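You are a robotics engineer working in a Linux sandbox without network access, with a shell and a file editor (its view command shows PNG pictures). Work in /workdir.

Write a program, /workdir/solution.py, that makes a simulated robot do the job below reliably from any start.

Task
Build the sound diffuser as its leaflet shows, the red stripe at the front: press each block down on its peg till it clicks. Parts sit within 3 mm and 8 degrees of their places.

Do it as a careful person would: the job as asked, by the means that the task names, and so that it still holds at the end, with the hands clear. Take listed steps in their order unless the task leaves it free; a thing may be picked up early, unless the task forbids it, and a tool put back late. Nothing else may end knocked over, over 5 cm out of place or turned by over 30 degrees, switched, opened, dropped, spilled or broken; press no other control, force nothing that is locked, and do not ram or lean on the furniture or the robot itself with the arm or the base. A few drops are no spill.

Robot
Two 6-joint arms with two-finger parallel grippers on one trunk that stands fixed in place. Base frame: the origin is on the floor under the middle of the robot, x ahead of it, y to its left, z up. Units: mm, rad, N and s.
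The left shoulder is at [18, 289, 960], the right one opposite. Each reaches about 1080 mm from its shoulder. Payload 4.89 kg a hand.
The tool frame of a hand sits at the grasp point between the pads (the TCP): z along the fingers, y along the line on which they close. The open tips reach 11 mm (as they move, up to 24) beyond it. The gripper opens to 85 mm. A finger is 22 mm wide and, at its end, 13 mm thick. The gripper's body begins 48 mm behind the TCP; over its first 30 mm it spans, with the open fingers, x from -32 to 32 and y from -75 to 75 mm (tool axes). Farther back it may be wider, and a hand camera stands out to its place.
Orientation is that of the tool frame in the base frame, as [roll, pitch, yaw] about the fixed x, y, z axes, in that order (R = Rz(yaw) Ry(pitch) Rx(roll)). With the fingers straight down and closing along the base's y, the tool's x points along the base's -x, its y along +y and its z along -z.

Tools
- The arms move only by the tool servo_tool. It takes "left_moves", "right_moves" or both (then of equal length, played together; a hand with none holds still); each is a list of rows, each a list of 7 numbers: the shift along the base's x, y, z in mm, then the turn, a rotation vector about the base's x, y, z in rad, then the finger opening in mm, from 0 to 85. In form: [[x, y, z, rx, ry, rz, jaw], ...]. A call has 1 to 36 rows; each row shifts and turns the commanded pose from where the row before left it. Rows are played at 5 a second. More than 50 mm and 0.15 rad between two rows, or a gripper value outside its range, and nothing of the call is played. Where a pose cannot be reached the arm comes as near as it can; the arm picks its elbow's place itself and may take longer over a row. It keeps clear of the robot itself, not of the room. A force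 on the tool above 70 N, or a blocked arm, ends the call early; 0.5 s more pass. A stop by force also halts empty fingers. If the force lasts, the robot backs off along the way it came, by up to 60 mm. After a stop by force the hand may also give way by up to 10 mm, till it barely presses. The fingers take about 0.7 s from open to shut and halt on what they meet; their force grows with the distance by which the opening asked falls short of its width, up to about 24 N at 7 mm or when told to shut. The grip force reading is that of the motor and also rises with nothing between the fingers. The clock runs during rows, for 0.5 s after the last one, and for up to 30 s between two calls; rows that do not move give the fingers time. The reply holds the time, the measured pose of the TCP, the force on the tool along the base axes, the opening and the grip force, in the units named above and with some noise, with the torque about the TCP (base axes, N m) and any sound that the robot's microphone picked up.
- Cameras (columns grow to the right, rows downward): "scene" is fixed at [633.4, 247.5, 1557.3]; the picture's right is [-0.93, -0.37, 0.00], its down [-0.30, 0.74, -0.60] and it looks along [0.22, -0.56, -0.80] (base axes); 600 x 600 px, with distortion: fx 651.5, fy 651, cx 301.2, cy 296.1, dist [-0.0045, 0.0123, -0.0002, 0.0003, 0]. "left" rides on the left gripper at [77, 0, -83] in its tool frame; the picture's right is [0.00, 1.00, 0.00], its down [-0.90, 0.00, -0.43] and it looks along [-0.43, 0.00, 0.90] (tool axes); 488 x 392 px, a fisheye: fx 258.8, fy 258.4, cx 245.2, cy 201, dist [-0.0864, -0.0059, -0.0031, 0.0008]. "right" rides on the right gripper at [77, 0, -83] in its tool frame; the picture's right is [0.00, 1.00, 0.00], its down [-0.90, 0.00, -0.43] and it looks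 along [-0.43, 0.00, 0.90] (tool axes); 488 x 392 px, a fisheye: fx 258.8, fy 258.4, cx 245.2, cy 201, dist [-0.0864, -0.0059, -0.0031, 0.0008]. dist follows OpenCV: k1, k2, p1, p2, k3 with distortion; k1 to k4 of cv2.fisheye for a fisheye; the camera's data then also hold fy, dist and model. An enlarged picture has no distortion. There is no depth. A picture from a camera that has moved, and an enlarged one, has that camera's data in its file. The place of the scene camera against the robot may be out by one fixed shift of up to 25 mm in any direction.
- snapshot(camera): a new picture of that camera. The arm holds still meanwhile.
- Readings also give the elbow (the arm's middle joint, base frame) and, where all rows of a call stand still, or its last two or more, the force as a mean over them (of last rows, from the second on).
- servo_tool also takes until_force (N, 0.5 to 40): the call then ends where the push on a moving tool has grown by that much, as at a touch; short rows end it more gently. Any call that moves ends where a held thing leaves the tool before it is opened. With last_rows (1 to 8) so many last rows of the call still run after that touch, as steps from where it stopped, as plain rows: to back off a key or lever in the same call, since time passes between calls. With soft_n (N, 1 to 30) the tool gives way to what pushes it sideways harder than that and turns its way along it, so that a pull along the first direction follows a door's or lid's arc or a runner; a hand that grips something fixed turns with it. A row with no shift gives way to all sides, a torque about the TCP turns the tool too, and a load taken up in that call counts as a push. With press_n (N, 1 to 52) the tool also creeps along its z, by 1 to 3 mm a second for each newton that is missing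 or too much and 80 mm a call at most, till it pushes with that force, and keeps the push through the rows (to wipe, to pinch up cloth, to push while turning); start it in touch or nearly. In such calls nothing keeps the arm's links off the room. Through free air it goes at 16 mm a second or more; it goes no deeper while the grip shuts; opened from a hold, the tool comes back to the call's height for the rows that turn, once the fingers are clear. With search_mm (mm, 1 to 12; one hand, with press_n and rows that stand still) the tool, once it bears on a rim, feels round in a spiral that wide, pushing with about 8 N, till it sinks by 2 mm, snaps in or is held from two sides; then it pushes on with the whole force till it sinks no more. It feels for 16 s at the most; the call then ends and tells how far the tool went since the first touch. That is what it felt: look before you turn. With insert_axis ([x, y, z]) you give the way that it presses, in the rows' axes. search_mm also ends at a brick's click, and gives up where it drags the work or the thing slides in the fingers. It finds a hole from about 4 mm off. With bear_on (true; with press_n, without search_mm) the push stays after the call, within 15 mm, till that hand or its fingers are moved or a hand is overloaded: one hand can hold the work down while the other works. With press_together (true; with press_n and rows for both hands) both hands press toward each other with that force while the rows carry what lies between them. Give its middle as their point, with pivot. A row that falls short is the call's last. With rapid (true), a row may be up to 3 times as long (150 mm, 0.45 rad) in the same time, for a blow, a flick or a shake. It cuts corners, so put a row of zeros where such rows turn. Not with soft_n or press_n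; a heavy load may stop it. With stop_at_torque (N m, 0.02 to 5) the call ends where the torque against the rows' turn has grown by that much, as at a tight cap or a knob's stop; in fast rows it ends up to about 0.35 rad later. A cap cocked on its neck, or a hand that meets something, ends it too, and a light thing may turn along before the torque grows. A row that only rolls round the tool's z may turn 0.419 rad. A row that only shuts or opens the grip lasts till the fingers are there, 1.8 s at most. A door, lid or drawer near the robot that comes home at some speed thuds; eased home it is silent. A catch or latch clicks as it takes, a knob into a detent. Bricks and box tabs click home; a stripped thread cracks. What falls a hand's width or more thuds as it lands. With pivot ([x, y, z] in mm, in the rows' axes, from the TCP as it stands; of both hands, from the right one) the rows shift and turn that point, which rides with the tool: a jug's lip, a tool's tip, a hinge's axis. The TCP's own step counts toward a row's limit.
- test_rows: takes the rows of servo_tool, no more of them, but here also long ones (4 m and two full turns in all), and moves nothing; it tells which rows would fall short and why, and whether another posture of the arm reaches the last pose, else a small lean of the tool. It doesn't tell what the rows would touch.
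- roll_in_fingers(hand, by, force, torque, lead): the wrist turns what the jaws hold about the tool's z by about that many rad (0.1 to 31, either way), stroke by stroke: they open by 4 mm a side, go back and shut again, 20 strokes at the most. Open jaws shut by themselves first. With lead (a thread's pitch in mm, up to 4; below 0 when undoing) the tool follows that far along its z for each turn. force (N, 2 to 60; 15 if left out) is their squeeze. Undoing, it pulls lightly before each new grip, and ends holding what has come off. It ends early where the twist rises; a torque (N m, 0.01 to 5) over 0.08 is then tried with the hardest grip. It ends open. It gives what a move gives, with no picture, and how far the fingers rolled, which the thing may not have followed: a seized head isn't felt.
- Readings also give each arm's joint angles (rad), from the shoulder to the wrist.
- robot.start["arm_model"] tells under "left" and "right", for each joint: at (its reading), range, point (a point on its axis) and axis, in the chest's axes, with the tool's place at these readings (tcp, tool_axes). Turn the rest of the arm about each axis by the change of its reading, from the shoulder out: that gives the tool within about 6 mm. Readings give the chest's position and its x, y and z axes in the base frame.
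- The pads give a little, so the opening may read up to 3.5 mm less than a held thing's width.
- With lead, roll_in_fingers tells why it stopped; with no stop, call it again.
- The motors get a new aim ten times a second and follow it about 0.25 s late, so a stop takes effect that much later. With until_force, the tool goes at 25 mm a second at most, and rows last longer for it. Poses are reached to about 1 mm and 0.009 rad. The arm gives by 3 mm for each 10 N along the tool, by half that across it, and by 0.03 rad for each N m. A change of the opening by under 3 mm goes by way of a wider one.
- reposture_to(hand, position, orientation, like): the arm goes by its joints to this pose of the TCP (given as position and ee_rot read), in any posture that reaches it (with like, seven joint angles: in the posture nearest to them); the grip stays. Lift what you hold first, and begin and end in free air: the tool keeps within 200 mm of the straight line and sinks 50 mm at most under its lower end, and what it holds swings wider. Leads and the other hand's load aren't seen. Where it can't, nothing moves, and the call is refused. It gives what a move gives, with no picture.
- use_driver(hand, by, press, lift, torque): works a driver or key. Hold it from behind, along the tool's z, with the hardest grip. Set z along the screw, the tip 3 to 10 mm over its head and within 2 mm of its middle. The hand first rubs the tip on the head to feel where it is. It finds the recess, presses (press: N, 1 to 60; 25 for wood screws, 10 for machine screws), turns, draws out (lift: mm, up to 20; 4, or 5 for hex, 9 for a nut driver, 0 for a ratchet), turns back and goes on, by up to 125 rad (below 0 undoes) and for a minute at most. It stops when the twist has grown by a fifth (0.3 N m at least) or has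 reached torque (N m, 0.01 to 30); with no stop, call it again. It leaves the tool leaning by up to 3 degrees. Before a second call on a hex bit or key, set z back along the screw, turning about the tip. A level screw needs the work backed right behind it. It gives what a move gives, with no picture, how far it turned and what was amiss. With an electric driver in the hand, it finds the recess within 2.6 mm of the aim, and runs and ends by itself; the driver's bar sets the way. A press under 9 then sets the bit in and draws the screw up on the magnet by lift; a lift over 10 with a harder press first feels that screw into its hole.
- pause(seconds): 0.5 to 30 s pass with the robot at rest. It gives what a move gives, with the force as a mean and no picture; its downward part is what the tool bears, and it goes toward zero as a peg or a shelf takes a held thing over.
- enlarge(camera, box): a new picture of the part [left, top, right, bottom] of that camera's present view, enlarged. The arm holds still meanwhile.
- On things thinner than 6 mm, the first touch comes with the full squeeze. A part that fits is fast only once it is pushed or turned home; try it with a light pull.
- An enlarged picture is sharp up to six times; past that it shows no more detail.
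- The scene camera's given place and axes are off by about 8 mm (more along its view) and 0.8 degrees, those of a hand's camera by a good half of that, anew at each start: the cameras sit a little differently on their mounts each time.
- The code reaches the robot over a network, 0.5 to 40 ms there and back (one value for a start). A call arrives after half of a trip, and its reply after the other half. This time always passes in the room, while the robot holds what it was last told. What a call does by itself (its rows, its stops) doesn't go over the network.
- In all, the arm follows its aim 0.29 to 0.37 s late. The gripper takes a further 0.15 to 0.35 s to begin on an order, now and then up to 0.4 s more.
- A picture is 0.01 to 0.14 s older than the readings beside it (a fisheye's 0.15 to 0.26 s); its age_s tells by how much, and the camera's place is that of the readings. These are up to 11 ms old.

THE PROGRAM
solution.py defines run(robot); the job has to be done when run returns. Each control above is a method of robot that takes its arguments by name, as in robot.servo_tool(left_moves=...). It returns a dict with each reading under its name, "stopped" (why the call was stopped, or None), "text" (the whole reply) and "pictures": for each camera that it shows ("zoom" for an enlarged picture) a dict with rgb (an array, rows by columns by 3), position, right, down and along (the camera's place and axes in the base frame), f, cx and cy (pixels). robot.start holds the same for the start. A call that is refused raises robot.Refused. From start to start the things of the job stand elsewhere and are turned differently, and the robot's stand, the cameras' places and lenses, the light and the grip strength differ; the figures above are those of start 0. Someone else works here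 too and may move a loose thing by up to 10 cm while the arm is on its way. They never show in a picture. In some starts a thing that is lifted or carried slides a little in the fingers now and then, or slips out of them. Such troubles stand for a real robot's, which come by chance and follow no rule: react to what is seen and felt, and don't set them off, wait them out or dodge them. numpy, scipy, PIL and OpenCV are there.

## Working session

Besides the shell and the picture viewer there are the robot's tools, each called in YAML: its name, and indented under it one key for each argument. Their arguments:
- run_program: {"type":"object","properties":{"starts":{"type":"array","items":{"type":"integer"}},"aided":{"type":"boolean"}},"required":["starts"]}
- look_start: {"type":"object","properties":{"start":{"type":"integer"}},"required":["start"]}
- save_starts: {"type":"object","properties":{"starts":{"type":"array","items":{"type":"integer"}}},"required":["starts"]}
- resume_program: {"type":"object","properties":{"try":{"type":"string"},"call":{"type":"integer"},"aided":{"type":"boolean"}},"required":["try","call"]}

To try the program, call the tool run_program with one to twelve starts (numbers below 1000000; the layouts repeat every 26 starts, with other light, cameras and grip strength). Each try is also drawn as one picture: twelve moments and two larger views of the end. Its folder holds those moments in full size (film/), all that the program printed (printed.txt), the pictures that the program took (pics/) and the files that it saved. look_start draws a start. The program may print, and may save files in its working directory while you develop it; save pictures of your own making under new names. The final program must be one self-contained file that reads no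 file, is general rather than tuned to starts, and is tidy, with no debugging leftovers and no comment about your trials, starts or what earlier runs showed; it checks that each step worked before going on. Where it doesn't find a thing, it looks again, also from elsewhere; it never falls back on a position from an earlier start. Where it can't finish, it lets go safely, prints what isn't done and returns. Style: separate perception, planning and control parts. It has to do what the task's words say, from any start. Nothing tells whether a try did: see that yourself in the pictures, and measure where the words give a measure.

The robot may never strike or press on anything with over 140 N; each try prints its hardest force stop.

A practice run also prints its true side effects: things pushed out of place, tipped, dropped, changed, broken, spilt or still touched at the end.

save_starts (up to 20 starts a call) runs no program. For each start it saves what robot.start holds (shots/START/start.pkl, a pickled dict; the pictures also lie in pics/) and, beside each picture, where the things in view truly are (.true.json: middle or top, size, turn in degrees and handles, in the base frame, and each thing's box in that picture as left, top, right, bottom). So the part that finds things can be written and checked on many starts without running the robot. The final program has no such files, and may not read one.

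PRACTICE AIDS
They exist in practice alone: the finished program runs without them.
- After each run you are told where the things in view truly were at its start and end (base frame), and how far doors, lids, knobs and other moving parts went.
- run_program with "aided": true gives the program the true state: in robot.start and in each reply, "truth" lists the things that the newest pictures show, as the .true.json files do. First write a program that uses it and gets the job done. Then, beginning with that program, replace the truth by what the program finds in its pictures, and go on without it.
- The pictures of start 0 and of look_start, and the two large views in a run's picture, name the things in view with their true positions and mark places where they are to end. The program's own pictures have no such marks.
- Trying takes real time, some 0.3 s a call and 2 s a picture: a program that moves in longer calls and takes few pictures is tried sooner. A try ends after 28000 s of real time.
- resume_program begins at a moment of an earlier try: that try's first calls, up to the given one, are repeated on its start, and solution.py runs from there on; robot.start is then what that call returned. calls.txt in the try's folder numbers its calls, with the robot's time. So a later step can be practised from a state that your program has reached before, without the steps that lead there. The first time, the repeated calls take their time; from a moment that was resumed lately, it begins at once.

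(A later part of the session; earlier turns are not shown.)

View /workdir/exp/missed_grips.png

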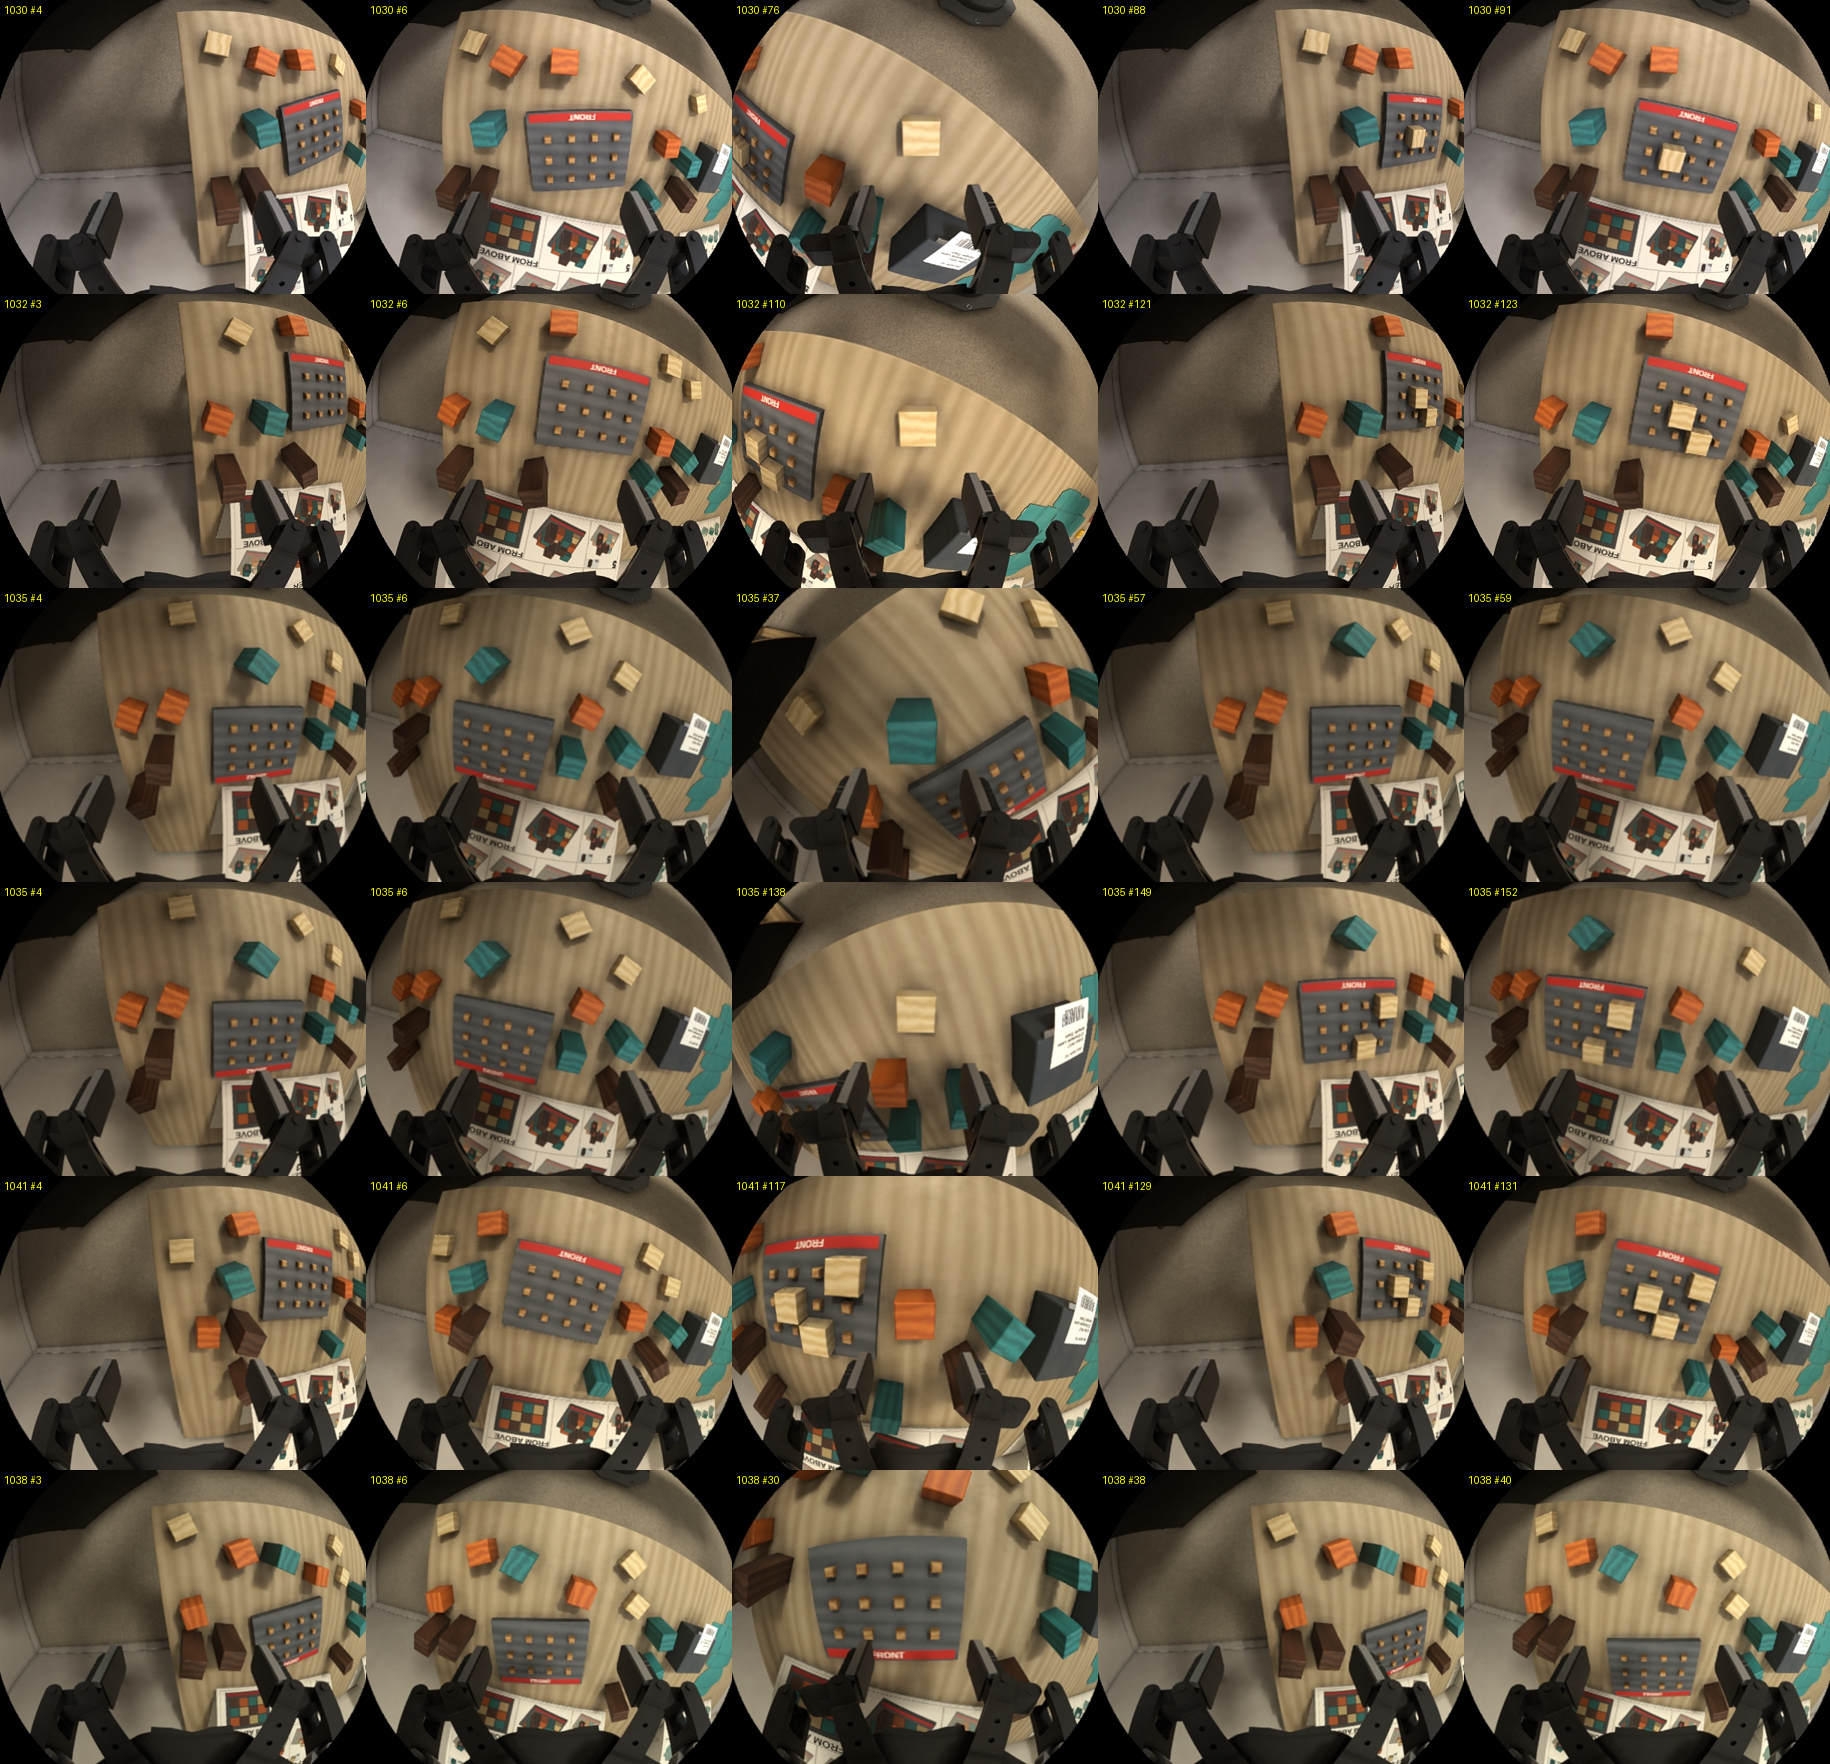

